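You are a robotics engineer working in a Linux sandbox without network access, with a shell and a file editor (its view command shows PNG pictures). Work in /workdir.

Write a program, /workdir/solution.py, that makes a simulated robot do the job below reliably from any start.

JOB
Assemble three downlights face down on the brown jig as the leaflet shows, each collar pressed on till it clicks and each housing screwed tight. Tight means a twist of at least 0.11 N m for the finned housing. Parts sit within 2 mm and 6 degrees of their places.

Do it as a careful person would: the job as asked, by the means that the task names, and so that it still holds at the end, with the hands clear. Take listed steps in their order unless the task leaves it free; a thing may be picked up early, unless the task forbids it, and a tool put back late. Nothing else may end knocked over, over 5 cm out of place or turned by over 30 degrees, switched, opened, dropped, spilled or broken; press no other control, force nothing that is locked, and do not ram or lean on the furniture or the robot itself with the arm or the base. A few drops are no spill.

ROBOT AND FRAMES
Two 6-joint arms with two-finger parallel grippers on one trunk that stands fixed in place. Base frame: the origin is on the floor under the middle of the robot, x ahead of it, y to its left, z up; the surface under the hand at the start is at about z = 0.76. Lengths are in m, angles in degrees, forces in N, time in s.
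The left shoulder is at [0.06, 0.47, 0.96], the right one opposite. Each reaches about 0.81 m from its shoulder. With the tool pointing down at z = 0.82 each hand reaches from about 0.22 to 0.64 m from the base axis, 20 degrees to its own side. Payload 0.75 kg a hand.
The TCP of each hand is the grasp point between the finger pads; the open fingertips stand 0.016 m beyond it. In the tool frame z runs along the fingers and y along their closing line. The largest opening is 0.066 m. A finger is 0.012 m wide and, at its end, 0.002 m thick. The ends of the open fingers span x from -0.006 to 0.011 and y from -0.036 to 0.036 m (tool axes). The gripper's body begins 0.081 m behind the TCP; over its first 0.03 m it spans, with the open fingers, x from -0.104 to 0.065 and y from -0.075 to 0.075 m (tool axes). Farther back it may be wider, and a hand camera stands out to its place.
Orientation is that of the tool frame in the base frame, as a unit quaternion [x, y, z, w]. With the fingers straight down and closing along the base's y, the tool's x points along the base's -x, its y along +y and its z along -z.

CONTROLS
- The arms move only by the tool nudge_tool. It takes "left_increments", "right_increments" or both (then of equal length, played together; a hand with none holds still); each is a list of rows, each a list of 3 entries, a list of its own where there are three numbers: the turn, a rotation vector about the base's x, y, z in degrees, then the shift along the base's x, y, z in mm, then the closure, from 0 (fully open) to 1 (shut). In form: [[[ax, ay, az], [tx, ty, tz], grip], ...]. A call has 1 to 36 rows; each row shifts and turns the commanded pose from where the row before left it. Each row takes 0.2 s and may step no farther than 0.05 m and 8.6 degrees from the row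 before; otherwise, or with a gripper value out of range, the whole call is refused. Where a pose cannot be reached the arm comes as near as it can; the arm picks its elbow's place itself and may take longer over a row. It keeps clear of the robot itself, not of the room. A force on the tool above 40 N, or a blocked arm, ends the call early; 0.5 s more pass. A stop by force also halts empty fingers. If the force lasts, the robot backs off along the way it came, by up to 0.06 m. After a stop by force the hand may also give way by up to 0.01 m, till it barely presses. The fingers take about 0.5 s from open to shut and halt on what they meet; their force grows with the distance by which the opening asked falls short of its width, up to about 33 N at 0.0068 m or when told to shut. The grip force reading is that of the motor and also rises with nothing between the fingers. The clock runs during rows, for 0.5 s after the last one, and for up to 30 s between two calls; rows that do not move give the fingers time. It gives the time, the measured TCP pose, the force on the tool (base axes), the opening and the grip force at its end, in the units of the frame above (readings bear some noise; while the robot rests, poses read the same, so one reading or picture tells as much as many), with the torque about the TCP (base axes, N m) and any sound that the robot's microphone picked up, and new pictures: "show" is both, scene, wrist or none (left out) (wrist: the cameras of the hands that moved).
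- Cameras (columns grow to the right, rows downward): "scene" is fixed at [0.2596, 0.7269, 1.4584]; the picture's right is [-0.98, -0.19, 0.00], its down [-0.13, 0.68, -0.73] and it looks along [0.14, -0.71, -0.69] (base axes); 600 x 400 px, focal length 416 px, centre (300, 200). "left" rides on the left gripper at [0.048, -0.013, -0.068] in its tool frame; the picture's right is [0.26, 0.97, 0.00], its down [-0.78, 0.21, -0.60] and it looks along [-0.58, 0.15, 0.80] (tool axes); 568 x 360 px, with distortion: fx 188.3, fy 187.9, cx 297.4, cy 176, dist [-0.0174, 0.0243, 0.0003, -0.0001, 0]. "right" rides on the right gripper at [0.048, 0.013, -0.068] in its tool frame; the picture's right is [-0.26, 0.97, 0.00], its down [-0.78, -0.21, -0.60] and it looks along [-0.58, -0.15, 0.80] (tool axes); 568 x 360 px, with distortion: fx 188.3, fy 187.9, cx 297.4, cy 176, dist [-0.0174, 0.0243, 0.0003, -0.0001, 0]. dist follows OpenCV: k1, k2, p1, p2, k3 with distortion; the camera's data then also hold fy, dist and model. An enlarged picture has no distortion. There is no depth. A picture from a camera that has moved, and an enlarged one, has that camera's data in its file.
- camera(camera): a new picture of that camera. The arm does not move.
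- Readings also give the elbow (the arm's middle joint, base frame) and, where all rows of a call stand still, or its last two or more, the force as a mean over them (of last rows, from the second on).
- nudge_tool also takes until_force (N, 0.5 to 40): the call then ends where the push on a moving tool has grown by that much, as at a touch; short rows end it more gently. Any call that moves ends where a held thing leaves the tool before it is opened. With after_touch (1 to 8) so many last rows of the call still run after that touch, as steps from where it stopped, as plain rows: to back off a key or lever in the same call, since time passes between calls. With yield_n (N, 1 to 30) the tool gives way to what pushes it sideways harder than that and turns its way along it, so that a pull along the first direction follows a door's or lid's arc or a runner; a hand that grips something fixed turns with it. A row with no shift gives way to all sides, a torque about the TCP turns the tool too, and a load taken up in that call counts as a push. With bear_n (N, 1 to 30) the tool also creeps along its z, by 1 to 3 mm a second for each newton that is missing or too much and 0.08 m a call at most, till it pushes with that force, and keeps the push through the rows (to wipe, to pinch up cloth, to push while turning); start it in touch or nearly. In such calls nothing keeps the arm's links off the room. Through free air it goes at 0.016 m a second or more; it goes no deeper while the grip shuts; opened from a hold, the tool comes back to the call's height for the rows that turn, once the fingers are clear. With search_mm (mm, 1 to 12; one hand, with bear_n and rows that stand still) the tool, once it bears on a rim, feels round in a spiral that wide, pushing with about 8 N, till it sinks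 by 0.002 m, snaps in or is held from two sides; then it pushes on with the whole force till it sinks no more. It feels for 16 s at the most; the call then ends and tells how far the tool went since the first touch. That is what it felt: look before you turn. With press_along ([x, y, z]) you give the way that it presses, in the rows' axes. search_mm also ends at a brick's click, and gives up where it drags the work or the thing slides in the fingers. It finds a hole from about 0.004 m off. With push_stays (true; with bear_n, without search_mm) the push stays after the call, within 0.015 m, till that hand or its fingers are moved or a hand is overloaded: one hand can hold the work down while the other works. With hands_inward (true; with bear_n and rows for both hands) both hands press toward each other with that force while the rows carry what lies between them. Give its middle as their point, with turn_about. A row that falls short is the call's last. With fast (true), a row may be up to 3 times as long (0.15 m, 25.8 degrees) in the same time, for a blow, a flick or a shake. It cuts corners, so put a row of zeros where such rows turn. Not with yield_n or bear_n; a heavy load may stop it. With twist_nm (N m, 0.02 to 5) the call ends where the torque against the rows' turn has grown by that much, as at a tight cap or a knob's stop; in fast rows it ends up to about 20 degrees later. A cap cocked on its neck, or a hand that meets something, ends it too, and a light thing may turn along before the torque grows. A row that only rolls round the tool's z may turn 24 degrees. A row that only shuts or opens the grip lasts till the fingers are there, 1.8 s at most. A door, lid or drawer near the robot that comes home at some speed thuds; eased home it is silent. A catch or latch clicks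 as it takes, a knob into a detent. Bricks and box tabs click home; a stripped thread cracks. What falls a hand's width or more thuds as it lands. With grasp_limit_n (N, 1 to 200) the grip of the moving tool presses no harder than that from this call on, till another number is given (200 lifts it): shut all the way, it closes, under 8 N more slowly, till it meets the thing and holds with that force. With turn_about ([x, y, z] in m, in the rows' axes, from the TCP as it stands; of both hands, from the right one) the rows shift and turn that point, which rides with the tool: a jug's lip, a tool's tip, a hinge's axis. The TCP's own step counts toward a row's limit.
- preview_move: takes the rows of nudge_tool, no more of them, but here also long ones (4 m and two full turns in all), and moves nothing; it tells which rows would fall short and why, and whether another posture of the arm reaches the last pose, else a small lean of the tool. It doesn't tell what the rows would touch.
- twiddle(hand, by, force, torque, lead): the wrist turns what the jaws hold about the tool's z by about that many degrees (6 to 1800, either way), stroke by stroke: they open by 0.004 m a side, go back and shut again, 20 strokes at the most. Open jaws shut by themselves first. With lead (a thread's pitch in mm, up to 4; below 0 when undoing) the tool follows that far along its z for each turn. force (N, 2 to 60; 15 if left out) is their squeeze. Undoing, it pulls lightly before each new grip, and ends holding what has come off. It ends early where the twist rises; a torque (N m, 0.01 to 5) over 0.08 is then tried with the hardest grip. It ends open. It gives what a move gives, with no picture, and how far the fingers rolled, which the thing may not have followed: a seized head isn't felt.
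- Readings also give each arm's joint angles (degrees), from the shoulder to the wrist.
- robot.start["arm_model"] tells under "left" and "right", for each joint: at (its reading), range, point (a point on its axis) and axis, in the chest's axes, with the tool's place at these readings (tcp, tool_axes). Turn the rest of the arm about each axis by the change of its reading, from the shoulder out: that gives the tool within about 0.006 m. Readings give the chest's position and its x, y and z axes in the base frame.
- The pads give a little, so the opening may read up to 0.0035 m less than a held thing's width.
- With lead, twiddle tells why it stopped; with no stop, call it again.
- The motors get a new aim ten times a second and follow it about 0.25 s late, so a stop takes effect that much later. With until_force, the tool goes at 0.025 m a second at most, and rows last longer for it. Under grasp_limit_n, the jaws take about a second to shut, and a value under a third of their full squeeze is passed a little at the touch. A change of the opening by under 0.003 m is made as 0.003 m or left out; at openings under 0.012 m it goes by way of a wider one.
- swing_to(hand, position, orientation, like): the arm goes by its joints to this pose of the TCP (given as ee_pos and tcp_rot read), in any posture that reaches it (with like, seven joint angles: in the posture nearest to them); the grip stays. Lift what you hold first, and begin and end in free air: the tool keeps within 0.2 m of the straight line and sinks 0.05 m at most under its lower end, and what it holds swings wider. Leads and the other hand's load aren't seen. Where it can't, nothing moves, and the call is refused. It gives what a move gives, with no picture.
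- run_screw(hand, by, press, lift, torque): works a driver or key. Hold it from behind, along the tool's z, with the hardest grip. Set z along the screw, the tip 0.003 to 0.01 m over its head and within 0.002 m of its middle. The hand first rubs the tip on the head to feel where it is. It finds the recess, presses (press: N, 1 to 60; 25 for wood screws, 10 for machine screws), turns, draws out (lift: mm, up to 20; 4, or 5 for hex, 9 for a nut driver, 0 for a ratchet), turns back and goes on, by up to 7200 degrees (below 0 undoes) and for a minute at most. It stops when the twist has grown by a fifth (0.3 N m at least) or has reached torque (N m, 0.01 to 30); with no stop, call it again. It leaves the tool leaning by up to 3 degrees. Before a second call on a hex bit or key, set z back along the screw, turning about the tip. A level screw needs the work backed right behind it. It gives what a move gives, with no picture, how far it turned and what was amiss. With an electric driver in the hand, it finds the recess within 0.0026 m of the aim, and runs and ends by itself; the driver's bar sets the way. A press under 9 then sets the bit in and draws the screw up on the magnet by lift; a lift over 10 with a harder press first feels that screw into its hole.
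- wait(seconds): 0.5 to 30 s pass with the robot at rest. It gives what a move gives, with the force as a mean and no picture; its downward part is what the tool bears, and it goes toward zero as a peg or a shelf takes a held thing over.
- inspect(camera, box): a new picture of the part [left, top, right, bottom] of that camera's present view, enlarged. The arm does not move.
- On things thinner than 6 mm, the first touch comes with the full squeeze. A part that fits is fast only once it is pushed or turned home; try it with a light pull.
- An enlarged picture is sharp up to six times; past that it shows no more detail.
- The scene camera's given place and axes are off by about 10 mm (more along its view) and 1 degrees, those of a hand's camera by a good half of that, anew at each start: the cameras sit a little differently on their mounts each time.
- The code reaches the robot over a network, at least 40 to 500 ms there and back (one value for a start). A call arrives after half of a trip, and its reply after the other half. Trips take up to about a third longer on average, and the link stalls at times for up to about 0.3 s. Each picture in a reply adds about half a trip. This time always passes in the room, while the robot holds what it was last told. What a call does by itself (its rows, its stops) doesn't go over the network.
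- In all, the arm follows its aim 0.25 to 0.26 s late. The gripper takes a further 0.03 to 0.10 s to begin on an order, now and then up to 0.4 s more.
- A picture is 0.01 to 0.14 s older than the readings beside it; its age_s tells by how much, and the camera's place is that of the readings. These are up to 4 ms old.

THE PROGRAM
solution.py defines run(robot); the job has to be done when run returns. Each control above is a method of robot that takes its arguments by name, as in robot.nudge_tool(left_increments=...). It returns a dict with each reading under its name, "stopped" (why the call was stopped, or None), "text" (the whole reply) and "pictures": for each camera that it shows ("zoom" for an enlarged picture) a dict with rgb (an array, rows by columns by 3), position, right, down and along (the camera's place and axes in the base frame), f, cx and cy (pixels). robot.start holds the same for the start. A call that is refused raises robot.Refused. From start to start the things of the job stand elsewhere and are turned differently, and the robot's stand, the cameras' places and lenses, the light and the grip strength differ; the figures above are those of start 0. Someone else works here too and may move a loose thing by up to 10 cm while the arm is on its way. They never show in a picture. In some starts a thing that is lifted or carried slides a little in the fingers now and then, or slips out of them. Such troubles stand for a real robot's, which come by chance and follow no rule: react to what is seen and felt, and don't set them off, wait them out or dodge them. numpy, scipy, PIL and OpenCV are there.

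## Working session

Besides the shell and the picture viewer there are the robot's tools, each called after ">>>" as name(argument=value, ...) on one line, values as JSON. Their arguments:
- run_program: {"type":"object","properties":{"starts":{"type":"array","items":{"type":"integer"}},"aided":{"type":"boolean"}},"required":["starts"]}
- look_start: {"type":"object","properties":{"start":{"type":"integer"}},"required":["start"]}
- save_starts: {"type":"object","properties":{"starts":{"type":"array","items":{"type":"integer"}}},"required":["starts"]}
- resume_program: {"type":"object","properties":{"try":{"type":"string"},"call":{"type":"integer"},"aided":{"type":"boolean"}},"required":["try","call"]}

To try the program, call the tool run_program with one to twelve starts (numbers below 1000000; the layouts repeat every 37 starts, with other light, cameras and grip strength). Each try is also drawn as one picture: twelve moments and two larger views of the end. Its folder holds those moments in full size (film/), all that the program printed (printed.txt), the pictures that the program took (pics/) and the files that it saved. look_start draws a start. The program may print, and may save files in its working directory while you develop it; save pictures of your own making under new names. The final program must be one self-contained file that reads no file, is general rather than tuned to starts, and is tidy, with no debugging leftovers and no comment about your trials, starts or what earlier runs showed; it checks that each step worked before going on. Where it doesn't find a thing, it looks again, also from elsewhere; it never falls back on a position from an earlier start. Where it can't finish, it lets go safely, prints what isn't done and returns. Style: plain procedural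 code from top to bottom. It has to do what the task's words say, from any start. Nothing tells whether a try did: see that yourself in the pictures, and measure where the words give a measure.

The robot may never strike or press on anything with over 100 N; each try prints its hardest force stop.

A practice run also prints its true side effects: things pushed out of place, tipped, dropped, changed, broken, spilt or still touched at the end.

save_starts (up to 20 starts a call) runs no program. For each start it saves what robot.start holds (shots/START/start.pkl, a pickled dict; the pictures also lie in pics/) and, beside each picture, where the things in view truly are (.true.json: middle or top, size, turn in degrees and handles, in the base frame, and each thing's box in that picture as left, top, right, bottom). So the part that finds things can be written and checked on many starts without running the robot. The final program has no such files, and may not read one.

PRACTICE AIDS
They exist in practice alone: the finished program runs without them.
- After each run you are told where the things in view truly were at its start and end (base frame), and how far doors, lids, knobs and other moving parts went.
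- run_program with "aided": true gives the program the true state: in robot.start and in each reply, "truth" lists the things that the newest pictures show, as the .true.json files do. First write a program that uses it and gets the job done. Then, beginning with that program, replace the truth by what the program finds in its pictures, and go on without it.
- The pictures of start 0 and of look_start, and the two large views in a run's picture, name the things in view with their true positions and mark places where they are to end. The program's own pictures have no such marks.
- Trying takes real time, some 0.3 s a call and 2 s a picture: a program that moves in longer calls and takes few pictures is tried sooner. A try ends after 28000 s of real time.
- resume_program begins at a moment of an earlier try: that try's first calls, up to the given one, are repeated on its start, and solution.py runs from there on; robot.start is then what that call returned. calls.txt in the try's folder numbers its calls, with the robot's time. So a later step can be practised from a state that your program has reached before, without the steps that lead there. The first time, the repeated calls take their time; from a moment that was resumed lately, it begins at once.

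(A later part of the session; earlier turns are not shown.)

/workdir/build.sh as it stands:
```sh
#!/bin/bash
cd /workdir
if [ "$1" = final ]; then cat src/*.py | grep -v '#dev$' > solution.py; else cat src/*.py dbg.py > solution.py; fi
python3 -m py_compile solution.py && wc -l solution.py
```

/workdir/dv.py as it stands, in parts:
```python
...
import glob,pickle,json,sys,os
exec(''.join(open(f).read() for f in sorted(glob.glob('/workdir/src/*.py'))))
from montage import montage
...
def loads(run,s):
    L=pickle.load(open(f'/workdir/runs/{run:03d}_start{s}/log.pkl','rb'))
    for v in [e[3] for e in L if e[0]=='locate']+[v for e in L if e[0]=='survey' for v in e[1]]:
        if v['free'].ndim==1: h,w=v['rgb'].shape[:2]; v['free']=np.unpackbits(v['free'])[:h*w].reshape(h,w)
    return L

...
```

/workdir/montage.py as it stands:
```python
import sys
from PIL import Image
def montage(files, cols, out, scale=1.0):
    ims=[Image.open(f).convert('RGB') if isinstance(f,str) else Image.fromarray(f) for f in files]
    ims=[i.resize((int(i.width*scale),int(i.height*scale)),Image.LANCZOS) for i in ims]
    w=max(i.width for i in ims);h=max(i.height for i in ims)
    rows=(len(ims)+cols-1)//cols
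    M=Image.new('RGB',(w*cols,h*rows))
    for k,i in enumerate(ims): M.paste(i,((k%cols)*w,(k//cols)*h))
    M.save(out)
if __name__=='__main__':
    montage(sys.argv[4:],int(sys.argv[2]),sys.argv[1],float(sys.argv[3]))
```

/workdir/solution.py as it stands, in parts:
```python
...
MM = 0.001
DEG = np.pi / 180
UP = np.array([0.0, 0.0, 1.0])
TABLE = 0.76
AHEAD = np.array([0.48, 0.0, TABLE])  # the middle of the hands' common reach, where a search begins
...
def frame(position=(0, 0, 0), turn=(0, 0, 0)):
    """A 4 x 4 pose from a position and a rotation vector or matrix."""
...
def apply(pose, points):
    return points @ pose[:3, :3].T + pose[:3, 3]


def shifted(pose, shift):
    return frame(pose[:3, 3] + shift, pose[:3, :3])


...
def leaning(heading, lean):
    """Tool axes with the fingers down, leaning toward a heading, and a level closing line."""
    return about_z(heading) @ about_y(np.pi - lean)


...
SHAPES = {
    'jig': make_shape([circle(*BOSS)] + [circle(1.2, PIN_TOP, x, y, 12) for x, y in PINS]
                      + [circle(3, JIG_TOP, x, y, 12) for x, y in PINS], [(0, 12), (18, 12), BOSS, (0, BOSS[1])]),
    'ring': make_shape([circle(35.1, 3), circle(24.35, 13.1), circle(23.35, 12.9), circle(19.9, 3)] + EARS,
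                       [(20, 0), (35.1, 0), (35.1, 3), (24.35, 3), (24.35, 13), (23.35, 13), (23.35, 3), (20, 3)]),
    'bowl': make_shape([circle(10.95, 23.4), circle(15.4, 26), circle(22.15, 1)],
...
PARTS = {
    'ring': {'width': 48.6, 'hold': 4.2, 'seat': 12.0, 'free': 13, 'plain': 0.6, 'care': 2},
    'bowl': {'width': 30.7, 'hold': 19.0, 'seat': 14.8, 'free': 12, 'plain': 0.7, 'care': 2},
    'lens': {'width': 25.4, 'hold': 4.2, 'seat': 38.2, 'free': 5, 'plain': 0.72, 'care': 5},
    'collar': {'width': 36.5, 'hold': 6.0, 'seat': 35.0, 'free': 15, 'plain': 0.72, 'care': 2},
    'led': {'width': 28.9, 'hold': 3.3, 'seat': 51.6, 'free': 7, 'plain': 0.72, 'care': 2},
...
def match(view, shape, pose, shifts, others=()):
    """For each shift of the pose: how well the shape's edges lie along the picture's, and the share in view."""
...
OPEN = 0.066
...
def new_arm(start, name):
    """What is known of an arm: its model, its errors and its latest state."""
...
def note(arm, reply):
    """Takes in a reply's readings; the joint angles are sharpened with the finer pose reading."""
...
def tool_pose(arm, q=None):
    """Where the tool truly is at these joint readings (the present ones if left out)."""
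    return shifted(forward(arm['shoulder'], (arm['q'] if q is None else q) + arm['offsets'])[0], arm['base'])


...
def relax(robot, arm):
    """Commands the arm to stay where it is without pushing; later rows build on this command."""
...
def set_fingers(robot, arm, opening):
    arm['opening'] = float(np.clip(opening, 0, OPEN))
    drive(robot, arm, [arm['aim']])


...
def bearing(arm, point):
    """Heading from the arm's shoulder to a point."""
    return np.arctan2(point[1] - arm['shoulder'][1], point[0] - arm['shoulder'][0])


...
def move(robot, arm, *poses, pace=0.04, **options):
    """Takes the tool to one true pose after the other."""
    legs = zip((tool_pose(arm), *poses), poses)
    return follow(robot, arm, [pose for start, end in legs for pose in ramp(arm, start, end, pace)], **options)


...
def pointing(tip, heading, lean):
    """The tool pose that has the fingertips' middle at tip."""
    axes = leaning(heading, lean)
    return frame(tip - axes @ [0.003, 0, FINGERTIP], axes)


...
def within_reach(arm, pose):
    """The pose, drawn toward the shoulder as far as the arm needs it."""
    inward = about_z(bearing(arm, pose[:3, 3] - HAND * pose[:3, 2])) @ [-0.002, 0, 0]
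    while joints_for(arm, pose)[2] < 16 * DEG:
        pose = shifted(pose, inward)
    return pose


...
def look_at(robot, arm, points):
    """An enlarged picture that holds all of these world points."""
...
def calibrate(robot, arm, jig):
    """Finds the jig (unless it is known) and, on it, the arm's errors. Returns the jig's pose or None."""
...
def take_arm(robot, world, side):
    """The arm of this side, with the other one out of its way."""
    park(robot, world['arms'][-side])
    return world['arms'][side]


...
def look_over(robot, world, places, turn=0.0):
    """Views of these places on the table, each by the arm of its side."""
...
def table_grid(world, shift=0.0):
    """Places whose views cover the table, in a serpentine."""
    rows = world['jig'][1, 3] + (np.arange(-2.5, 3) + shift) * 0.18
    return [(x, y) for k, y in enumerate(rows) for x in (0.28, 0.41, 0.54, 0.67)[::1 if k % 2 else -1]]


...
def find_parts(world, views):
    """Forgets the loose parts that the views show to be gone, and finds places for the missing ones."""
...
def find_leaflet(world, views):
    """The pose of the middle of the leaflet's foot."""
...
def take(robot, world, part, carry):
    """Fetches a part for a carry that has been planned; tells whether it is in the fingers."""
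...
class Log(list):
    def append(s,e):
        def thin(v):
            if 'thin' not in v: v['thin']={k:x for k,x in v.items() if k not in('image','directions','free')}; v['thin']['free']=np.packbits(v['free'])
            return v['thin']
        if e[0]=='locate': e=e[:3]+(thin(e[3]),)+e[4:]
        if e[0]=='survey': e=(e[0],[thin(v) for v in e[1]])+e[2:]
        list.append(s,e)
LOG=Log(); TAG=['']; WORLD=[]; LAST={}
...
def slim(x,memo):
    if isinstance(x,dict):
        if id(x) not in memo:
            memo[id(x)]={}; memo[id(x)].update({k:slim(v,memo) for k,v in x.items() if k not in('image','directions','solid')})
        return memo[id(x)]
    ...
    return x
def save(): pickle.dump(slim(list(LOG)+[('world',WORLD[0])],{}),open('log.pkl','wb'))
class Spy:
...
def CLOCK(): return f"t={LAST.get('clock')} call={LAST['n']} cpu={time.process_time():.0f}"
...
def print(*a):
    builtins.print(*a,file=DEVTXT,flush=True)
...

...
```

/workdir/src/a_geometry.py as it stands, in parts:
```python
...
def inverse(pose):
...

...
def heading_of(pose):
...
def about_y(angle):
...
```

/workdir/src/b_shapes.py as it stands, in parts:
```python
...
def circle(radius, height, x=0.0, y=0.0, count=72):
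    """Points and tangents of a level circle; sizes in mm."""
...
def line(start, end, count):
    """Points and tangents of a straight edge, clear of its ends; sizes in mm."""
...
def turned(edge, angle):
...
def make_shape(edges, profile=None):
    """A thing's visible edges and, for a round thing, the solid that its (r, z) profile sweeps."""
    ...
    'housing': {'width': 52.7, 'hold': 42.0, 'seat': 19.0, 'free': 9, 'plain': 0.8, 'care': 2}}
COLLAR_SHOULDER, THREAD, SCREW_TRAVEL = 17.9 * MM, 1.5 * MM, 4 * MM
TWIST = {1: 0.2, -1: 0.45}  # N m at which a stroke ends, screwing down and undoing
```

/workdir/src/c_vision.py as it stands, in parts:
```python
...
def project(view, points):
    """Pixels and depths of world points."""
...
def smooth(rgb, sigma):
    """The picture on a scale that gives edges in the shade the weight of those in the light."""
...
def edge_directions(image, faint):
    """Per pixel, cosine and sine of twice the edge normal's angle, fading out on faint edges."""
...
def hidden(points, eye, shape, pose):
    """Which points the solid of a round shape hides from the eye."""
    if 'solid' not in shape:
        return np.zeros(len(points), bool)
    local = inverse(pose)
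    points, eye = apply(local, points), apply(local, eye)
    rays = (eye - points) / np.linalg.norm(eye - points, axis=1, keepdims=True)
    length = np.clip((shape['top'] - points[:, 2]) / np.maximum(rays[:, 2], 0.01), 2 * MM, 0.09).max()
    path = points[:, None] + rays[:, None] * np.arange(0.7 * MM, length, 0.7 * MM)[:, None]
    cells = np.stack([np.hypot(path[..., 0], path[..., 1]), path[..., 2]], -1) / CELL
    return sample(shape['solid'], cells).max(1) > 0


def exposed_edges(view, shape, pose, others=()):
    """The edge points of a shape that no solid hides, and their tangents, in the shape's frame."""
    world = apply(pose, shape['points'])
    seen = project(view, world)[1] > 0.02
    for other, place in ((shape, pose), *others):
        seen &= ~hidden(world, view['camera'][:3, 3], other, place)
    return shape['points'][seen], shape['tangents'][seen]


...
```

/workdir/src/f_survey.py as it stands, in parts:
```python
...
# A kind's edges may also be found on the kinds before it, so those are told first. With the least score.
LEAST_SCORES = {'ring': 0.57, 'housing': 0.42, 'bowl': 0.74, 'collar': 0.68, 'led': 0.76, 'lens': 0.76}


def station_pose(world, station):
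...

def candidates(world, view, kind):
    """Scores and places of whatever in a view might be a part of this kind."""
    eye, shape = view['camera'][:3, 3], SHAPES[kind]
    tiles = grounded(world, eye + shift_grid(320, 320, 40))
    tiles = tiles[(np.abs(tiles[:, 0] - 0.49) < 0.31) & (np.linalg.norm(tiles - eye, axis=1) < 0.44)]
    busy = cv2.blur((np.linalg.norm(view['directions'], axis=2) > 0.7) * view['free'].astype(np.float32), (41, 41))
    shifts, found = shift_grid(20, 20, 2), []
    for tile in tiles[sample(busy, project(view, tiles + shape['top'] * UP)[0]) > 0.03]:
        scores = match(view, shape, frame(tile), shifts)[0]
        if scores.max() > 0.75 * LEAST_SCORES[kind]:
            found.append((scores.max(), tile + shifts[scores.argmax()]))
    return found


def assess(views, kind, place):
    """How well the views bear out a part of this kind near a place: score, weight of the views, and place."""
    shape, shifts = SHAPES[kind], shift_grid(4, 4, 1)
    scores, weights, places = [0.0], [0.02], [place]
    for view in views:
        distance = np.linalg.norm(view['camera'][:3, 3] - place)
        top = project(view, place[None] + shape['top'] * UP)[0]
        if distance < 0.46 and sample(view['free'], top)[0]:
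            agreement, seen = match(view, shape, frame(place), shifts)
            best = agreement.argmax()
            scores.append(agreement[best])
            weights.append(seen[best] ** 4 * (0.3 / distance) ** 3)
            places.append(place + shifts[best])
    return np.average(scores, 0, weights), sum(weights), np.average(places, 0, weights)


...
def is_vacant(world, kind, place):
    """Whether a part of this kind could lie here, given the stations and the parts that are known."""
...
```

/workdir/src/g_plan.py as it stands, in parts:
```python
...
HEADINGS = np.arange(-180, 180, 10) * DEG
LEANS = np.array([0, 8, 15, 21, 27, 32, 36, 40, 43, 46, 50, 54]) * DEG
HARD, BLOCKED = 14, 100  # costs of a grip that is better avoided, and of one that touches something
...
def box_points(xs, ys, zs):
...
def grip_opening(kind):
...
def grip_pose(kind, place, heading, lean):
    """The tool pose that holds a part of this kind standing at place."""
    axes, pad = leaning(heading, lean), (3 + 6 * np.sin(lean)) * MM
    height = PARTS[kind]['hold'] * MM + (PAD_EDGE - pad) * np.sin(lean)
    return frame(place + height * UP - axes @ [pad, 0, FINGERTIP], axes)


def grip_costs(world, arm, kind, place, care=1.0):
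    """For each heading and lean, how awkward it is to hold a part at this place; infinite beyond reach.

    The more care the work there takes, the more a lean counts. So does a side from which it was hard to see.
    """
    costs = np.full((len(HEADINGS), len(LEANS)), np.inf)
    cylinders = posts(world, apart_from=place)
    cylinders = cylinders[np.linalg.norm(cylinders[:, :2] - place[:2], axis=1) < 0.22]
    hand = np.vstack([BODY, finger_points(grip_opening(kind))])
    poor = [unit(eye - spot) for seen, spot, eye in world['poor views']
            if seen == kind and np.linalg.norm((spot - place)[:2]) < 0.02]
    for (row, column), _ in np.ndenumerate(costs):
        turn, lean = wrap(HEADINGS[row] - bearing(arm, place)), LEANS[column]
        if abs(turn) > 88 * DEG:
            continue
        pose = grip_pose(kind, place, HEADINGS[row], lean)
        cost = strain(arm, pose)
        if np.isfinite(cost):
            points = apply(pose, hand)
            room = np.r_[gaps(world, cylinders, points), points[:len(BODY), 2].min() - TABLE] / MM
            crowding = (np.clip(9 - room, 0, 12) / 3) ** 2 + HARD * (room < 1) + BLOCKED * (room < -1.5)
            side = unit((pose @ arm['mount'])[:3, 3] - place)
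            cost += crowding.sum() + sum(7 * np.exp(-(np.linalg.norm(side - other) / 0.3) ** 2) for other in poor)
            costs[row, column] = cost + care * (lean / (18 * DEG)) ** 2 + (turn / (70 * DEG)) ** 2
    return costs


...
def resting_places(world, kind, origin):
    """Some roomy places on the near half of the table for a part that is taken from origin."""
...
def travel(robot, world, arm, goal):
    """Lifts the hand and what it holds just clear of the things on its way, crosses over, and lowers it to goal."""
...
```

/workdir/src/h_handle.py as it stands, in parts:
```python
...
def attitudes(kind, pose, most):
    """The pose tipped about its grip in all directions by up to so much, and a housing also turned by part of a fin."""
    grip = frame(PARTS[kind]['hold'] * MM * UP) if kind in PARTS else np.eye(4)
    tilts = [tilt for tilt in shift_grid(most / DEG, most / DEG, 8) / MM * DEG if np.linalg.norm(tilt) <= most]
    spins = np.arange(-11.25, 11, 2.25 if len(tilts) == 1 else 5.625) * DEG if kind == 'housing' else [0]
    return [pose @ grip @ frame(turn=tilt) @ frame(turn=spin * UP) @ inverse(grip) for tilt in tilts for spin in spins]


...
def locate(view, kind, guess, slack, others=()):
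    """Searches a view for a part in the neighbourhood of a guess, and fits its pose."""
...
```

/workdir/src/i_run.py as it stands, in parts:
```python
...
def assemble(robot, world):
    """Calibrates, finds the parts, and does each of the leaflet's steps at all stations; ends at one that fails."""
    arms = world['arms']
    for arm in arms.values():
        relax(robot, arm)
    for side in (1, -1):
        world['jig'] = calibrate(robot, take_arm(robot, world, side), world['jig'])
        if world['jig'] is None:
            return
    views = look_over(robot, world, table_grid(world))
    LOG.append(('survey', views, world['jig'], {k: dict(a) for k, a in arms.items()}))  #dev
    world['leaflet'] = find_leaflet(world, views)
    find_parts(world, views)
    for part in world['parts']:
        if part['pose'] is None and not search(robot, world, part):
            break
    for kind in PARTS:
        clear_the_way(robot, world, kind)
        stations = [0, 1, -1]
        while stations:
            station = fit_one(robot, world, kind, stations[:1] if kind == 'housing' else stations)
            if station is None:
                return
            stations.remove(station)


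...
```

```bash
cd /workdir && cp old/final_b.py solution.py && python3 - <<'E'
import re
def sub(f,a,b,n=1):
    s=open(f).read(); assert s.count(a)>=1,(f,a); open(f,'w').write(s.replace(a,b,n))
# grips at negative leans
sub('src/g_plan.py',"axes, pad = leaning(heading, lean), (3 + 6 * np.sin(lean)) * MM","axes, pad = leaning(heading, lean), (3 + 6 * abs(np.sin(lean))) * MM")
sub('src/g_plan.py',"def grip_costs(world, arm, kind, place, care=1.0):","def grip_costs(world, arm, kind, place, care=1.0, leans=LEANS):")
sub('src/g_plan.py',"costs = np.full((len(HEADINGS), len(LEANS)), np.inf)","costs = np.full((len(HEADINGS), len(leans)), np.inf)")
sub('src/g_plan.py',"""bearing(arm, place)), LEANS[column]
        if abs(turn) > 88 * DEG:""","""bearing(arm, place)), leans[column]
        if abs(turn) > (88 if lean >= 0 else 112) * DEG:""")
E
cat > exp.py <<'E'
def without(world,part): return {**world,'parts':[p for p in world['parts'] if p is not part]}
def true_near(robot,name,p):
    T=true_things(robot,name); return min(T,key=lambda t:np.hypot(t['centre'][0]-p[0],t['centre'][1]-p[1])) if T else None
NAME={'bowl':'small bowl','lens':'spot','collar':'small collar','led':'led','housing':'finned'}
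def gallery(robot,world,kind,centre,tag):
    arm=world['arms'][1 if centre[1]>0 else -1]; take_arm(robot,world,arm['side']); set_fingers(robot,arm,OPEN)
    for turn,lean in ((0,8),(-70,8),(70,8)):
        pose=pointing(np.r_[centre[:2],TABLE+(0.095 if kind=='housing' else 0.065)],bearing(arm,centre)+turn*DEG,lean*DEG)
        travel(robot,world,arm,pose)
        R=SHAPES[kind]['radius']*1.3+0.016
        v=look_at(robot,arm,centre+box_points([-1,1],[-1,1],[-0.6,0.6])/MM*R)
        T=[t for t in LAST['truth'] if t['name'].startswith(NAME[kind])] if not isinstance(LAST['truth'],dict) else [t for t in LAST['truth']['things'] if t['name'].startswith(NAME[kind])]
        t=min(T,key=lambda t:np.hypot(t['centre'][0]-centre[0],t['centre'][1]-centre[1])) if T else None
        LOG.append(('gallery',kind,tag,{k:x for k,x in v.items() if k not in('image','directions')},t,centre))
    print('The',kind,tag,t and (t['centre'],t['tilt'],t['foot_top_z']))
    x,y=centre[:2]
    vs=look_over(robot,world,[(x,y),(x+0.09,y+0.08),(x-0.09,y-0.08)])
    LOG.append(('far',kind,tag,[{k:x for k,x in v.items() if k not in('image','directions')} for v in vs],t,centre,[(p['kind'],p['pose']) for p in world['parts']]))
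    return t
def swing(robot,world,arm,kind,point,heading,lean,radius):
    """takes the held grip point to a world point with the tool at heading and lean"""
    hold=apply(arm['held'],PARTS[kind]['hold']*MM*UP); axes=leaning(heading,lean)
    goal=frame(point-axes@hold,axes)
    load=arm['load']; arm['load']=None
    travel(robot,world,arm,shifted(goal,0.05*UP))
    move(robot,arm,shifted(goal,0.008*UP),pace=0.006); move(robot,arm,shifted(goal,-0.002*UP),pace=0.003)
    print('   swung',(tool_pose(arm)-goal)[:3,3]/MM,arm['width'])
    relax(robot,arm); set_fingers(robot,arm,grip_opening(kind)); robot.wait(seconds=1)
    move(robot,arm,within_reach(arm,shifted(tool_pose(arm),0.06*UP)),pace=0.012)
def experiment(robot,world):
    b=np.mean([a['base'] for a in world['arms'].values()],0)
    for kind in KINDS:
        R=SHAPES[kind]['radius']; best={'cost':np.inf}
        for part in [p for p in world['parts'] if p['kind']==kind]:
            w=without(world,part)
            for arm in world['arms'].values():
                take_c=grip_costs(world,arm,kind,part['pose'][:3,3],0,[50*DEG])[:,0]
                if take_c.min()>=best['cost']: continue
                for place in resting_places(w,'housing',part['pose'][:3,3]):
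                    lv=grip_costs(w,arm,kind,place+(R-PARTS[kind]['hold']*MM)*UP,0,[-40*DEG])[:,0]
                    c=take_c.min()+lv.min()
                    if c<best['cost']: best={'cost':c,'arm':arm,'heading':HEADINGS[take_c.argmin()],'end heading':HEADINGS[lv.argmin()],'lean':50*DEG,'place':place,'part':part}
        part=best['part']; arm=best['arm']
        print('The plan',kind,round(best['cost'],1),arm['name'],best['heading']/DEG,best['end heading']/DEG,best['place'])
        if best['cost']>=BLOCKED or not take(robot,world,part,best): continue
        swing(robot,world,arm,kind,best['place']+R*UP,best['end heading'],-40*DEG,R)
        t=true_near(robot,NAME[kind],best['place'])
        centre=np.array(t['centre'])+b*[1,1,0] if t else best['place']+R*UP
        part['pose']=frame(np.r_[centre[:2],TABLE])
        gallery(robot,world,kind,centre,'side')
        part['lying']=best['end heading']
    print('The end',CLOCK())
E
cat > mkexp.py <<'E'
"""mkexp.py exp.py [world.pkl] [header]: dev build + experiment, after a fresh survey or with a stored world"""
import sys,pickle,base64,os
os.system('./build.sh >/dev/null')
W=pickle.load(open(sys.argv[2],'rb')) if len(sys.argv)>2 and sys.argv[2]!='-' else None
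open('solution.py','a').write(f'''
BLOB={base64.b64encode(pickle.dumps(W))!r}
{sys.argv[3] if len(sys.argv)>3 else ''}
def run(robot):
    import base64
    robot=Spy(robot); world=pickle.loads(base64.b64decode(BLOB))
    try:
        if world is None:
            parts=[{{'kind':k,'pose':None,'last seen':AHEAD,'station':None,'carries':0,'guesses':0,'fallen':False}} for k in ('ring','bowl','lens','collar','led','housing') for _ in range(3)]
            world={{'arms':{{1:new_arm(robot.start,'left'),-1:new_arm(robot.start,'right')}},'parts':parts,'jig':None,'leaflet':None,'poor views':[]}}; WORLD.append(world)
            for arm in world['arms'].values(): relax(robot,arm)
            for side in (1,-1): world['jig']=calibrate(robot,take_arm(robot,world,side),world['jig'])
            views=look_over(robot,world,table_grid(world)); world['leaflet']=find_leaflet(world,views); find_parts(world,views)
            pickle.dump(slim(world,{{}}),open('surveyed.pkl','wb')); print('The survey ends at',CLOCK())
        else:
            WORLD.append(world); r=robot.wait(seconds=0.5)
            for arm in world['arms'].values():
                note(arm,r); arm['parked']=False; arm['load']=None; arm['opening']=OPEN; relax(robot,arm)
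        experiment(robot,world)
    except Exception: print('The trace',__import__('traceback').format_exc())
    finally: save(); pickle.dump(slim(world,{{}}),open('final.pkl','wb'))
def true_things(robot,name):
    robot.camera(camera='scene')
    T=LAST['truth']; T=T['things'] if isinstance(T,dict) else T
    return [t for t in T if t['name'].startswith(name)]
'''+open(sys.argv[1]).read())
os.system('python3 -m py_compile solution.py')
E
python3 - <<'E'
import pickle,re,numpy as np
# world of try 058 just after the bowls (call 228): rings and bowls on the jig, the rest where they were found
W=[e for e in pickle.load(open('runs/058_start1021/log.pkl','rb')) if e[0]=='world'][0][1]
print([l.strip() for l in open('runs/058_start1021/dev.txt') if re.match(r'(bowl|ring) \[',l)][3:5])
E
python3 mkexp.py exp.py - "KINDS=('lens','led','collar','bowl','housing')"
```

```text
['ring [ 0.25 -0.01  0.76] right 5.0 [40. 70. 15.] None t=249.6 call=142 cpu=55', 'bowl [0.47 0.38 0.76] left 0.0 [-10. -40.   0.] None t=280.6 call=160 cpu=59']
```

>>> run_program(starts=[1015], aided=true)

```text
start 1015: the program ran to its end; ended at 487 s after 254 calls; force stops 0; side effects: none; picture: runs/060_start1015/film.png
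truly, at the start (base frame, m): trim ring middle [0.287, 0.285, 0.766], turned -2.0 degrees; small bowl middle [0.277, 0.446, 0.773], turned -34.0 degrees; led module middle [0.356, 0.001, 0.765], turned -42.0 degrees; trim ring middle [0.408, 0.257, 0.766], turned -103.0 degrees; small bowl middle [0.417, 0.363, 0.773], turned -85.0 degrees; led module middle [0.311, -0.447, 0.765], turned 128.0 degrees; trim ring middle [0.545, 0.23, 0.766], turned 89.0 degrees; small bowl middle [0.429, 0.435, 0.773], turned 77.0 degrees; spot lens middle [0.266, 0.152, 0.765], turned -67.0 degrees; led module middle [0.402, -0.354, 0.765], turned 43.0 degrees; small collar middle [0.303, -0.32, 0.771], turned 126.0 degrees; finned housing middle [0.291, -0.208, 0.791], turned -145.0 degrees; small collar middle [0.367, -0.289, 0.771], turned -174.0 degrees; finned housing middle [0.586, -0.266, 0.791], turned -126.0 degrees; small collar middle [0.506, -0.259, 0.771], turned -4.0 degrees; finned housing middle [0.702, -0.298, 0.791], turned 42.0 degrees
truly, at the end (base frame, m): trim ring middle [0.283, 0.287, 0.766], turned -2.0 degrees; small bowl middle [0.277, 0.446, 0.773], turned -34.0 degrees; spot lens middle [0.342, -0.076, 0.765], turned 160.0 degrees; led module middle [0.258, 0.123, 0.775], turned -160.0 degrees; trim ring middle [0.408, 0.257, 0.766], turned -103.0 degrees; small bowl middle [0.269, 0.18, 0.773], turned 153.0 degrees; led module middle [0.311, -0.447, 0.765], turned 128.0 degrees; trim ring middle [0.545, 0.23, 0.766], turned 89.0 degrees; small bowl middle [0.429, 0.435, 0.773], turned 77.0 degrees; spot lens middle [0.262, -0.132, 0.774], turned 0.0 degrees; led module middle [0.402, -0.354, 0.765], turned 43.0 degrees; small collar middle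 [0.303, -0.32, 0.771], turned 126.0 degrees; finned housing middle [0.291, -0.208, 0.791], turned -145.0 degrees; small collar middle [0.367, -0.289, 0.771], turned -174.0 degrees; finned housing middle [0.427, -0.246, 0.791], turned -73.0 degrees; small collar middle [0.269, -0.084, 0.771], turned 45.0 degrees
The survey ends at t=144.8 call=93 cpu=32
The plan lens 0.6 right 110.0 90.0 [ 0.26 -0.14  0.76]
The plan led 0.3 left -20.0 -70.0 [0.26 0.12 0.76]
The plan collar 0.9 right 59.99999999999999 110.0 [ 0.26 -0.06  0.76]
The plan bowl 0.3 left -50.0 -70.0 [0.26 0.19 0.76]
The plan housing 0.4 right 50.0 70.0 [ 0.35 -0.15  0.76]
The end t=486.5 call=254 cpu=36
```

```bash
cd /workdir && cp runs/060_start1015/surveyed.pkl w1015.pkl; cp old/final_b.py solution.py; grep -v '^found\|^left\|^right' runs/060_start1015/dev.txt | cut -c1-170 | grep -v 'fetch  '; python3 - <<'E'
import pickle,numpy as np
from montage import montage
L=pickle.load(open('runs/060_start1015/log.pkl','rb'))
G=[e for e in L if e[0]=='gallery']
print(G[0][4])
montage([e[3]['rgb'] for e in G],3,'v/gal.png',0.6)
print([(e[1],e[3]['rgb'].shape) for e in G][:3])
E
```

```text
leaflet 0.74 [0.14 0.23 0.  ]
The survey ends at t=144.8 call=93 cpu=32
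The plan lens 0.6 right 110.0 90.0 [ 0.26 -0.14  0.76]
lens [0.27 0.15 0.76] right 0.6 [110.  90.  50.] [ 0.26 -0.14  0.76] t=144.8 call=93 cpu=33
   width 0.0252 [-0.13  0.49  0.91  0.4  -0.06  0.12]
   swung [-0.09 -1.3  -2.45] 0.0252
The lens side ([0.262, -0.132, 0.774], 90, [0.758, 0.789])
The plan led 0.3 left -20.0 -70.0 [0.26 0.12 0.76]
led [ 0.36 -0.01  0.76] left 0.3 [-20. -70.  50.] [0.26 0.12 0.76] t=234.6 call=126 cpu=33
   width 0.0287 [-0.09 -0.93  1.1  -0.07  0.07 -0.31]
   swung [-1.17  1.83 -1.52] 0.0287
The led side ([0.258, 0.123, 0.775], 90, [0.757, 0.793])
The plan collar 0.9 right 59.99999999999999 110.0 [ 0.26 -0.06  0.76]
collar [ 0.51 -0.27  0.76] right 0.9 [ 60. 110.  50.] [ 0.26 -0.06  0.76] t=297.5 call=159 cpu=34
   width 0.0371 [ 0.09 -0.87 -0.01 -0.21 -0.02 -0.18]
   swung [-0.49 -3.5  33.09] 0.0371
The collar side ([0.269, -0.084, 0.771], 0, [0.76, 0.783])
The plan bowl 0.3 left -50.0 -70.0 [0.26 0.19 0.76]
bowl [0.42 0.36 0.76] left 0.3 [-50. -70.  50.] [0.26 0.19 0.76] t=364.6 call=192 cpu=34
   width 0.0307 [ 1.57  0.35  0.64 -0.11 -0.49  0.05]
   swung [-0.52  0.42 -1.77] 0.0307
The bowl side ([0.269, 0.18, 0.773], 180, [0.76, 0.786])
The plan housing 0.4 right 50.0 70.0 [ 0.35 -0.15  0.76]
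housing [ 0.7  -0.31  0.76] right 0.4 [50. 70. 50.] [ 0.35 -0.15  0.76] t=427.2 call=225 cpu=35
   width 0.0528 [ 0.65 -0.34  1.45  0.14 -0.29 -0.18]
   swung [-0.56 -1.49 -2.15] 0.0525
The housing side ([0.291, -0.208, 0.791], 0, [0.76, 0.822])
The end t=486.5 call=254 cpu=36
{'name': 'spot lens', 'centre': [0.262, -0.132, 0.774], 'size': [0.027, 0.026, 0.01], 'yaw': 0.0, 'tilt': 90, 'foot_top_z': [0.758, 0.789]}
[('lens', (357, 568, 3)), ('lens', (357, 568, 3)), ('lens', (357, 568, 3))]
```

View /workdir/v/gal.png

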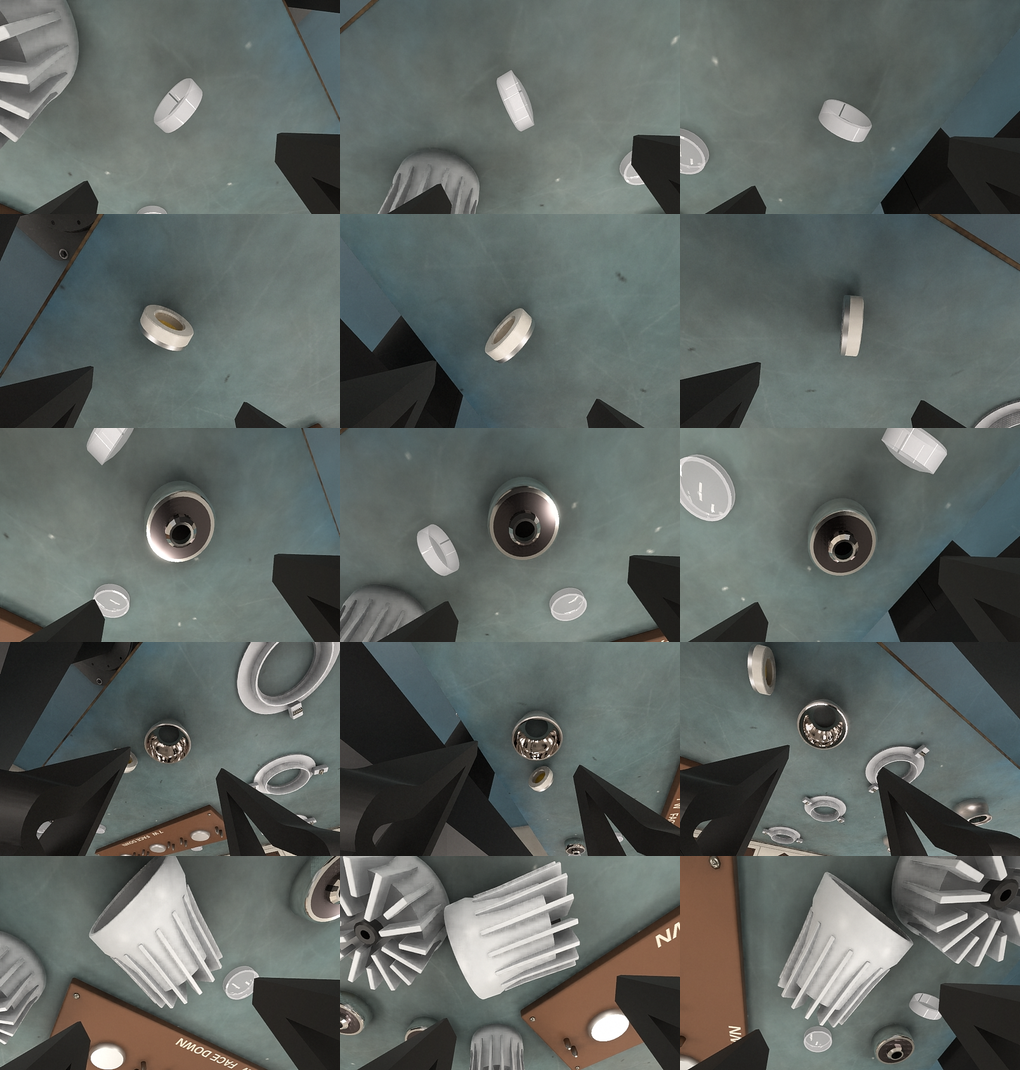

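```bash
cd /workdir && python3 - <<'E'
def sub(f,a,b,n=1):
    s=open(f).read(); assert s.count(a)>=1,(f,a); open(f,'w').write(s.replace(a,b,n))
sub('src/b_shapes.py',"""COLLAR_SHOULDER, THREAD""",'''STEPS = tuple(PARTS)
COLLAR_SHOULDER, THREAD''')
s=open('src/b_shapes.py').read().rstrip('\n')
s+='''

# How a part may lie after a fall: its tilt, the height of its foot's middle, and the rims (r, z) that show then.
FALLS = {
    'toppled lens': (90, 13.55, [(13.55, 0.3), (13.55, 8)]),
    'upturned lens': (180, 10.3, [(13.55, 0.3), (13.55, 8), (12.02, 8), (4, 10.3)]),
    'toppled collar': (90, 19, [(19, 0.35), (17.85, 17.9), (6.1, 22.7)]),
    'toppled led': (90, 15.05, [(15.05, 0.2), (15.05, 8.7)]),
    'upturned led': (180, 9.2, [(15.05, 0.2), (15.05, 8.7), (9, 0)]),
    'toppled housing': (92, 28.5, [(28.5, 0.3), (26.85, 62.3)]),
    'upturned housing': (180, 62.3, [(28.5, 0.3), (26.85, 62.3), (25, 0)])}


def upright(kind):
    return kind.split()[-1]


def add_fallen(kind, tilt, height, rims):
    """Enters a fallen part as a kind of its own, with its top toward x and its point of grip over the origin."""
    part, body = PARTS[upright(kind)], SHAPES[upright(kind)]
    grip = about_y(tilt * DEG) @ [0, 0, part['hold']]
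    lie = frame(np.array([-grip[0], 0, height]) * MM, about_y(tilt * DEG))
    edges = make_shape([circle(*rim) for rim in rims])
    points = apply(lie, edges['points'])
    SHAPES[kind] = {'points': points, 'tangents': edges['tangents'] @ lie[:3, :3].T, 'top': points[:, 2].max(),
                    'radius': np.linalg.norm(points[:, :2], axis=1).max(), 'body': body, 'lie': lie, 'rims': rims}
    PARTS[kind] = {**part, 'hold': height + grip[2]}


for fall, figures in FALLS.items():
    add_fallen(fall, *figures)


'''
open('src/b_shapes.py','w').write(s)
sub('src/c_vision.py','''    if 'solid' not in shape:
        return np.zeros(len(points), bool)
''','''    if 'body' in shape and len(shape['rims']) < 4:
        return hidden(points, eye, shape['body'], pose @ shape['lie'])
    if 'solid' not in shape:
        return np.zeros(len(points), bool)
''')
sub('src/c_vision.py','''def exposed_edges(view, shape, pose, others=()):
    """The edge points of a shape that no solid hides, and their tangents, in the shape's frame."""
    world = apply(pose, shape['points'])
    seen = project(view, world)[1] > 0.02
    for other, place in ((shape, pose), *others):
        seen &= ~hidden(world, view['camera'][:3, 3], other, place)
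    return shape['points'][seen], shape['tangents'][seen]
''','''def with_flanks(shape, eye):
    """A fallen part's edges together with the two lines that outline its side for this eye."""
    x, y, _ = apply(inverse(shape['lie']), eye) / MM
    (first, start), (last, end) = shape['rims'][:2]
    flank = line((first, 0, start), (last, 0, end), int(end - start))
    grazing = np.arccos(min(1.0, first / np.hypot(x, y)))
    flanks = make_shape([turned(flank, np.arctan2(y, x) + side * grazing) for side in (-1, 1)])
    return make_shape([(shape['points'], shape['tangents']),
                       (apply(shape['lie'], flanks['points']), flanks['tangents'] @ shape['lie'][:3, :3].T)])


def exposed_edges(view, shape, pose, others=()):
    """The edge points of a shape that no solid hides, and their tangents, in the shape's frame."""
    eye = view['camera'][:3, 3]
    edges = with_flanks(shape, apply(inverse(pose), eye)) if 'lie' in shape else shape
    world = apply(pose, edges['points'])
    seen = project(view, world)[1] > 0.02
    for other, place in ((shape, pose), *others):
        seen &= ~hidden(world, eye, other, place)
    return edges['points'][seen], edges['tangents'][seen]
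''')
sub('src/h_handle.py','''    return [pose @ grip @ frame(turn=tilt)''','''    return [pose @ grip @ frame(turn=tilt)''')
s=open('src/i_run.py').read().replace('for kind in PARTS','for kind in STEPS'); open('src/i_run.py','w').write(s)
E
tail -c 300 src/b_shapes.py | cat -A | tail -6; head -3 src/c_vision.py; cat > fl.py <<'E'
import pickle,os,cv2,numpy as np,glob
src=''.join(l for f in sorted(glob.glob('src/*.py')) for l in open(f) if not l.rstrip().endswith('#dev'))
exec(src)
np.set_printoptions(precision=2,suppress=True,linewidth=200)
from montage import montage
def fat(v):
    v=dict(v); v['image']=smooth(v['rgb'],0.8); v['directions']=edge_directions(smooth(v['rgb'],1.4),0.1)
    if v['free'].ndim==1: v['free']=np.unpackbits(v['free'])[:v['rgb'].shape[0]*v['rgb'].shape[1]].reshape(v['rgb'].shape[:2])
    return v
def overlay(v,kind,pose,size=380,text=''):
    pts=project(v,apply(pose,exposed_edges(v,SHAPES[kind],pose)[0]))[0]
    c=(pts.min(0)+pts.max(0))/2; h=(pts.max(0)-pts.min(0)).max()*0.62; s=size/2/h
    im=cv2.warpAffine(v['rgb'],np.array([[s,0,size/2-s*c[0]],[0,s,size/2-s*c[1]]]),(size,size),flags=cv2.INTER_CUBIC)
    for p in (pts-c)*s+size/2: cv2.circle(im,(int(p[0]),int(p[1])),1,(255,0,0),-1)
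    cv2.putText(im,text,(3,14),0,0.45,(255,255,0),1); return im
E
cat > fl1.py <<'E'
from fl import *
import time
L=pickle.load(open('runs/060_start1015/log.pkl','rb'))
G=[e for e in L if e[0]=='gallery' and e[1] in('lens','led','housing')]
ims=[]
STRAY=np.array([6*MM,6*MM,1.5*MM,0.6*DEG,0.6*DEG,8*DEG])
for e in G:
    kind='toppled '+e[1]; v=fat(e[3]); c=e[5].copy(); c[2]=TABLE; t=time.time()
    if e[1]=='housing': c[:2]=0.35,-0.15
    fits=[locate(v,kind,frame(c,h*UP),STRAY) for h in np.arange(0,360,15)*DEG]
    f=max(fits,key=lambda f:f['share'])
    print(kind,round(f['share'],2),f['pose'][:3,3]/MM,round(heading_of(f['pose'])/DEG),np.array([x['share'] for x in fits]).round(1),round(time.time()-t,1))
    ims.append(overlay(v,kind,f['pose'],330))
montage(ims,3,'v/o.png')
E
python3 fl1.py
```

```text
$
$
for fall, figures in FALLS.items():$
    add_fallen(fall, *figures)$
$
$
# ---------------------------------------------------------------- fitting shapes to pictures

def project(view, points):
toppled lens 0.79 [ 262.27 -140.89  758.87] -90 [0.3 0.3 0.3 0.2 0.2 0.4 0.7 0.4 0.2 0.2 0.1 0.2 0.2 0.3 0.3 0.2 0.2 0.8 0.8 0.4 0.2 0.2 0.2 0.2] 1.8
toppled lens 0.8 [ 262.16 -141.36  759.37] -89 [0.2 0.3 0.2 0.2 0.2 0.3 0.8 0.4 0.2 0.2 0.2 0.2 0.2 0.3 0.1 0.2 0.2 0.3 0.8 0.4 0.2 0.2 0.2 0.2] 1.8
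toppled lens 0.73 [ 261.9  -140.89  759.22] -90 [0.2 0.2 0.2 0.1 0.3 0.5 0.7 0.7 0.2 0.2 0.3 0.3 0.3 0.2 0.2 0.2 0.2 0.3 0.7 0.7 0.2 0.2 0.2 0.2] 1.8
toppled led 0.73 [258.33 114.56 759.53] 110 [0.4 0.2 0.3 0.2 0.2 0.3 0.3 0.7 0.7 0.3 0.3 0.3 0.2 0.2 0.2 0.2 0.2 0.3 0.4 0.6 0.6 0.3 0.3 0.3] 1.8
toppled led 0.7 [258.26 114.65 759.72] 109 [0.3 0.2 0.2 0.3 0.2 0.2 0.3 0.7 0.5 0.3 0.3 0.2 0.2 0.3 0.3 0.2 0.2 0.2 0.4 0.6 0.6 0.3 0.2 0.2] 1.8
toppled led 0.66 [258.22 114.47 759.85] 109 [0.2 0.2 0.2 0.2 0.2 0.2 0.2 0.7 0.4 0.2 0.2 0.2 0.2 0.2 0.2 0.2 0.2 0.2 0.2 0.6 0.6 0.2 0.2 0.2] 1.9
toppled housing 0.7 [ 349.28 -158.72  759.25] 70 [0.2 0.2 0.2 0.2 0.3 0.7 0.5 0.2 0.2 0.2 0.3 0.4 0.1 0.2 0.2 0.2 0.3 0.3 0.3 0.2 0.2 0.2 0.3 0.3] 2.4
toppled housing 0.78 [ 349.32 -159.3   758.92] 71 [0.2 0.2 0.2 0.4 0.3 0.8 0.4 0.2 0.2 0.2 0.2 0.2 0.2 0.2 0.2 0.2 0.2 0.5 0.4 0.2 0.2 0.2 0.2 0.3] 2.2
toppled housing 0.56 [ 348.51 -156.71  758.86] 71 [0.2 0.2 0.2 0.2 0.3 0.6 0.2 0.2 0.2 0.1 0.2 0.2 0.2 0.2 0.2 0.2 0.3 0.4 0.2 0.3 0.2 0.2 0.2 0.2] 2.4
```

View /workdir/v/o.png

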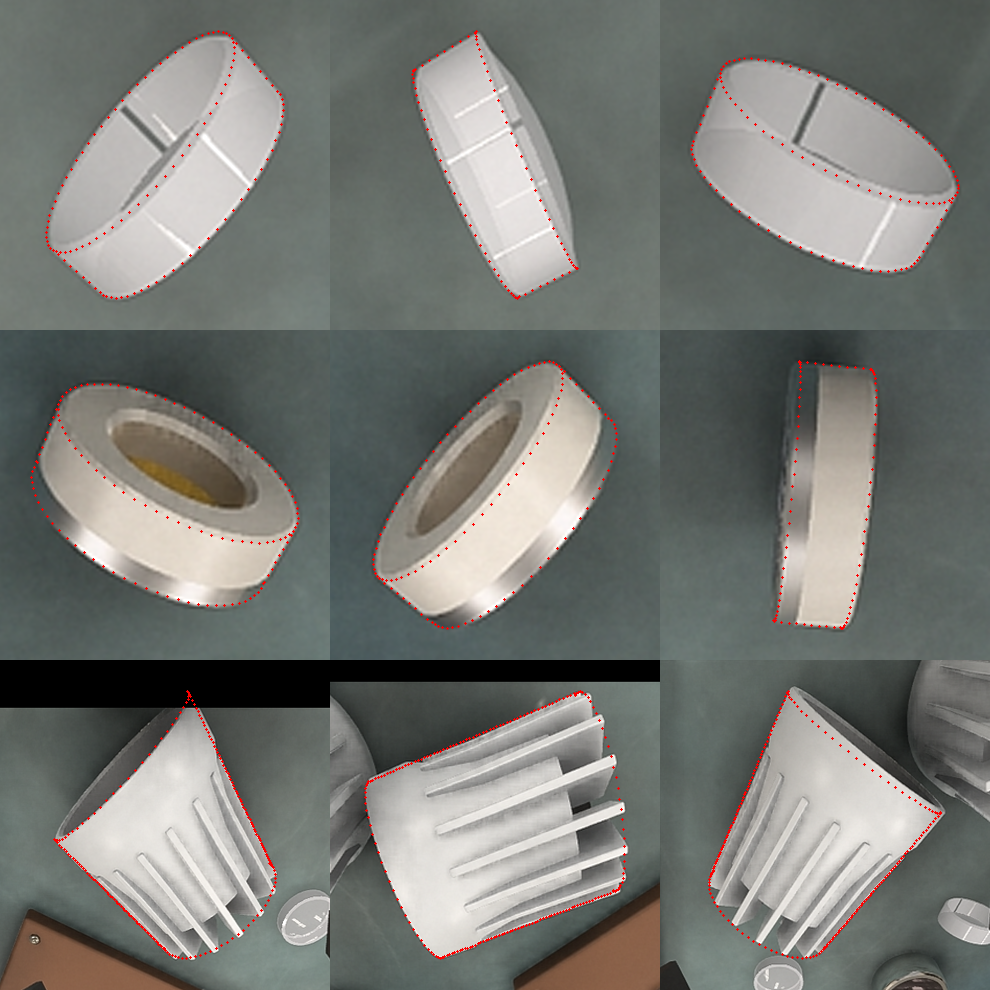

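```bash
cd /workdir && python3 - <<'E'
def sub(f,a,b,n=1):
    s=open(f).read(); assert s.count(a)>=1,(f,a); open(f,'w').write(s.replace(a,b,n))
f='src/f_survey.py'
sub(f,'def candidates(world, view, kind):','def candidates(world, view, kind, heading=0.0):')
sub(f,'''        scores = match(view, shape, frame(tile), shifts)[0]
        if scores.max() > 0.75 * LEAST_SCORES[kind]:''','''        scores = match(view, shape, frame(tile, heading * UP), shifts)[0]
        if scores.max() > 0.75 * LEAST_SCORES.get(kind, FALLEN_SCORE):''')
sub(f,'def assess(views, kind, place):','def assess(views, kind, place, heading=0.0):')
sub(f,'agreement, seen = match(view, shape, frame(place), shifts)','agreement, seen = match(view, shape, frame(place, heading * UP), shifts)')
sub(f,"'led': 0.76, 'lens': 0.76}\n","'led': 0.76, 'lens': 0.76}\nFALLEN_SCORE = 0.6\n")
f='src/b_shapes.py'
sub(f,"""    'toppled led': (90, 15.05, [(15.05, 0.2), (15.05, 8.7)]),
    'upturned led': (180, 9.2, [(15.05, 0.2), (15.05, 8.7), (9, 0)]),""","""    'toppled led': (90, 15.05, [(15.05, 0.2), (15.05, 8.7), (15.05, 6.4), (8.6, 0)]),
    'upturned led': (180, 9.2, [(15.05, 0.2), (15.05, 8.7), (15.05, 6.4), (8.6, 0)]),""")
sub(f,"""'body': body, 'lie': lie, 'rims': rims}""","""'lie': lie, 'rims': rims,
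                    'body': {} if kind == 'upturned lens' else body}""")
sub('src/c_vision.py',"if 'body' in shape and len(shape['rims']) < 4:","if 'body' in shape:")
E
cat > fl2.py <<'E'
from fl import *
import time,sys
L=pickle.load(open(sys.argv[1]+'/log.pkl','rb'))
W=[e for e in L if e[0]=='world'][0][1]
for e in [e for e in L if e[0]=='far' and e[1] in('lens','led','housing','collar')]:
    views=[fat(v) for v in e[3]]; c=e[5].copy(); t=time.time()
    if e[1]=='housing' and '060' in sys.argv[1]: c[:2]=0.35,-0.16
    w={**W,'parts':[{'kind':k,'pose':p} for k,p in e[6] if p is not None and np.linalg.norm(p[:2,3]-e[5][:2])>0.002]}
    if e[1]=='housing' and '060' in sys.argv[1]: w['parts'].append({'kind':'housing','pose':frame([0.291,-0.218,0.76])})
    out=[]
    for kind in [k for k in (e[1],*FALLS) if upright(k)==e[1]]:
        for h in (np.arange(0,360,10)*DEG if kind.startswith('toppled') else [0]):
            places=[p for v in views for _,p in candidates(w,v,kind,h) if is_vacant(w,e[1],p)]
            for p in places:
                s,wt,p=assess(views,kind,p,h); out.append((s,kind,round(h/DEG),p,wt))
    out.sort(key=lambda o:-o[0]); print(e[1],e[2],c,len(out),round(time.time()-t,1))
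    near=[o for o in out if np.linalg.norm(o[3][:2]-c[:2])<0.035]; far=[o for o in out if np.linalg.norm(o[3][:2]-c[:2])>=0.035]
    seen=set()
    for o in near:
        if o[1] not in seen: seen.add(o[1]); print('   near',round(o[0],2),o[1],o[2],o[3]/MM,round(o[4],1))
    for o in far[:2]: print('   FAR ',round(o[0],2),o[1],o[2],o[3]/MM,round(o[4],1))
E
python3 fl2.py runs/060_start1015
```

```text
lens side [ 0.27 -0.14  0.77] 103 17.2
   near 0.76 toppled lens 270 [ 262.66 -141.18  760.  ] 2.7
   near 0.29 upturned lens 0 [ 266.1 -138.4  760. ] 2.7
   FAR  0.81 toppled lens 200 [521.36  21.43 772.  ] 0.7
   FAR  0.81 toppled lens 200 [521.36  21.48 772.  ] 0.7
led side [0.26 0.11 0.78] 108 20.6
   near 0.57 toppled led 110 [258.62 116.23 760.  ] 2.4
   near 0.41 upturned led 0 [255.19 111.47 760.  ] 2.6
   FAR  0.62 toppled led 180 [ 205.42 -176.74  760.  ] 0.6
   FAR  0.6 toppled led 180 [205.7  -78.35 760.  ] 1.5
collar side [ 0.27 -0.09  0.77] 38 17.7
   near 0.82 collar 0 [269.31 -91.8  760.  ] 2.7
   near 0.48 toppled collar 30 [268.09 -96.92 760.  ] 2.7
   FAR  0.33 toppled collar 180 [ 415.79 -185.11  760.  ] 1.7
   FAR  0.31 toppled collar 260 [ 420.   -195.49  772.  ] 1.8
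housing side [ 0.35 -0.16  0.79] 80 16.4
   near 0.77 toppled housing 70 [ 349.52 -158.19  760.  ] 2.4
   FAR  0.6 housing 0 [ 428.76 -254.04  760.  ] 1.5
   FAR  0.6 housing 0 [ 428.89 -253.8   760.  ] 1.4
```

```bash
cd /workdir && sed -n '1,30p' src/i_run.py && grep -n "def search" -A 18 src/f_survey.py && tail -5 src/h_handle.py | cat -A | cut -c1-80 && grep -n "slipped" -B6 -A3 src/h_handle.py
```

```text
# ---------------------------------------------------------------- the job

FASTENINGS = {'collar': press_home, 'housing': screw_tight}


def take(robot, world, part, carry):
    """Fetches a part for a carry that has been planned; tells whether it is in the fingers."""
    print(part['kind'], part['pose'][:3, 3], carry['arm']['name'], round(carry['cost'], 1), np.round([carry['heading'] / DEG, carry['end heading'] / DEG, carry['lean'] / DEG]), carry['place'], CLOCK())  #dev
    take_arm(robot, world, carry['arm']['side'])
    held = fetch(robot, world, part, carry)
    part['carries'] += held
    return held


def set_aside(robot, world, part):
    """Moves a loose part to a roomy place."""
    for _ in range(3):
        if part['pose'] is None and not search(robot, world, part):
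            return
        carry = plan_carry(world, part)
        if carry['cost'] >= BLOCKED:
            return
        if take(robot, world, part, carry):
            return set_down(robot, world, carry)


def clear_the_way(robot, world, kind):
    """Before a step, moves the parts that it would shut in, and those that are in the way of its own."""
    built = [{'kind': kind, 'pose': seat_pose(world, kind, station), 'station': station} for station in (-1, 0, 1)]
    later = {**world, 'parts': world['parts'] + built}
147:def search(robot, world, part):
148-    """Looks for a missing part around where it was last seen, then over the whole table from other sides."""
149-    print(f'The {part["kind"]} is missing and is looked for.')
150-    x, y = part['last seen'][:2]
151-    nearby = [(x, y), (x + 0.09, y + 0.08), (x - 0.09, y + 0.08), (x - 0.09, y - 0.08), (x + 0.09, y - 0.08)]
152-    for places, turn in ((nearby, 0), (table_grid(world, 0.3), 20), (table_grid(world, -0.3), -20)):
153-        find_parts(world, look_over(robot, world, places, turn * DEG))
154-        for station in (-1, 0, 1):
155-            seat = seat_pose(world, part['kind'], station)
156-            if (part['pose'] is None and part['guesses'] < 2 and part['kind'] not in stacked(world, station)
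157-                    and np.linalg.norm(seat[:2, 3] - (x, y)) < 0.04):
158-                part['pose'], part['guesses'] = seat, part['guesses'] + 1
159-        if part['pose'] is not None:
160-            return True
161-    return False
162-
163-
        return True$
    turn_housing(robot, world, plan, part, -abs(turned_by) - 90 * DEG)$
    return False$
$
$
134-
135-def still_held(arm):
136-    """Whether the part is still in the fingers; if it isn't, it is marked as missing around the hand."""
137-    part = arm['load']
138-    if part and not is_gripped(arm, part['kind']):
139-        part['last seen'], part['guesses'], arm['load'] = tool_pose(arm)[:3, 3], 0, None
140:        print(f'The {part["kind"]} has slipped out of the fingers.')
141-        print('   lost at', arm['width'], part['last seen'], CLOCK())  #dev
142-    return arm['load'] is not None
143-
```

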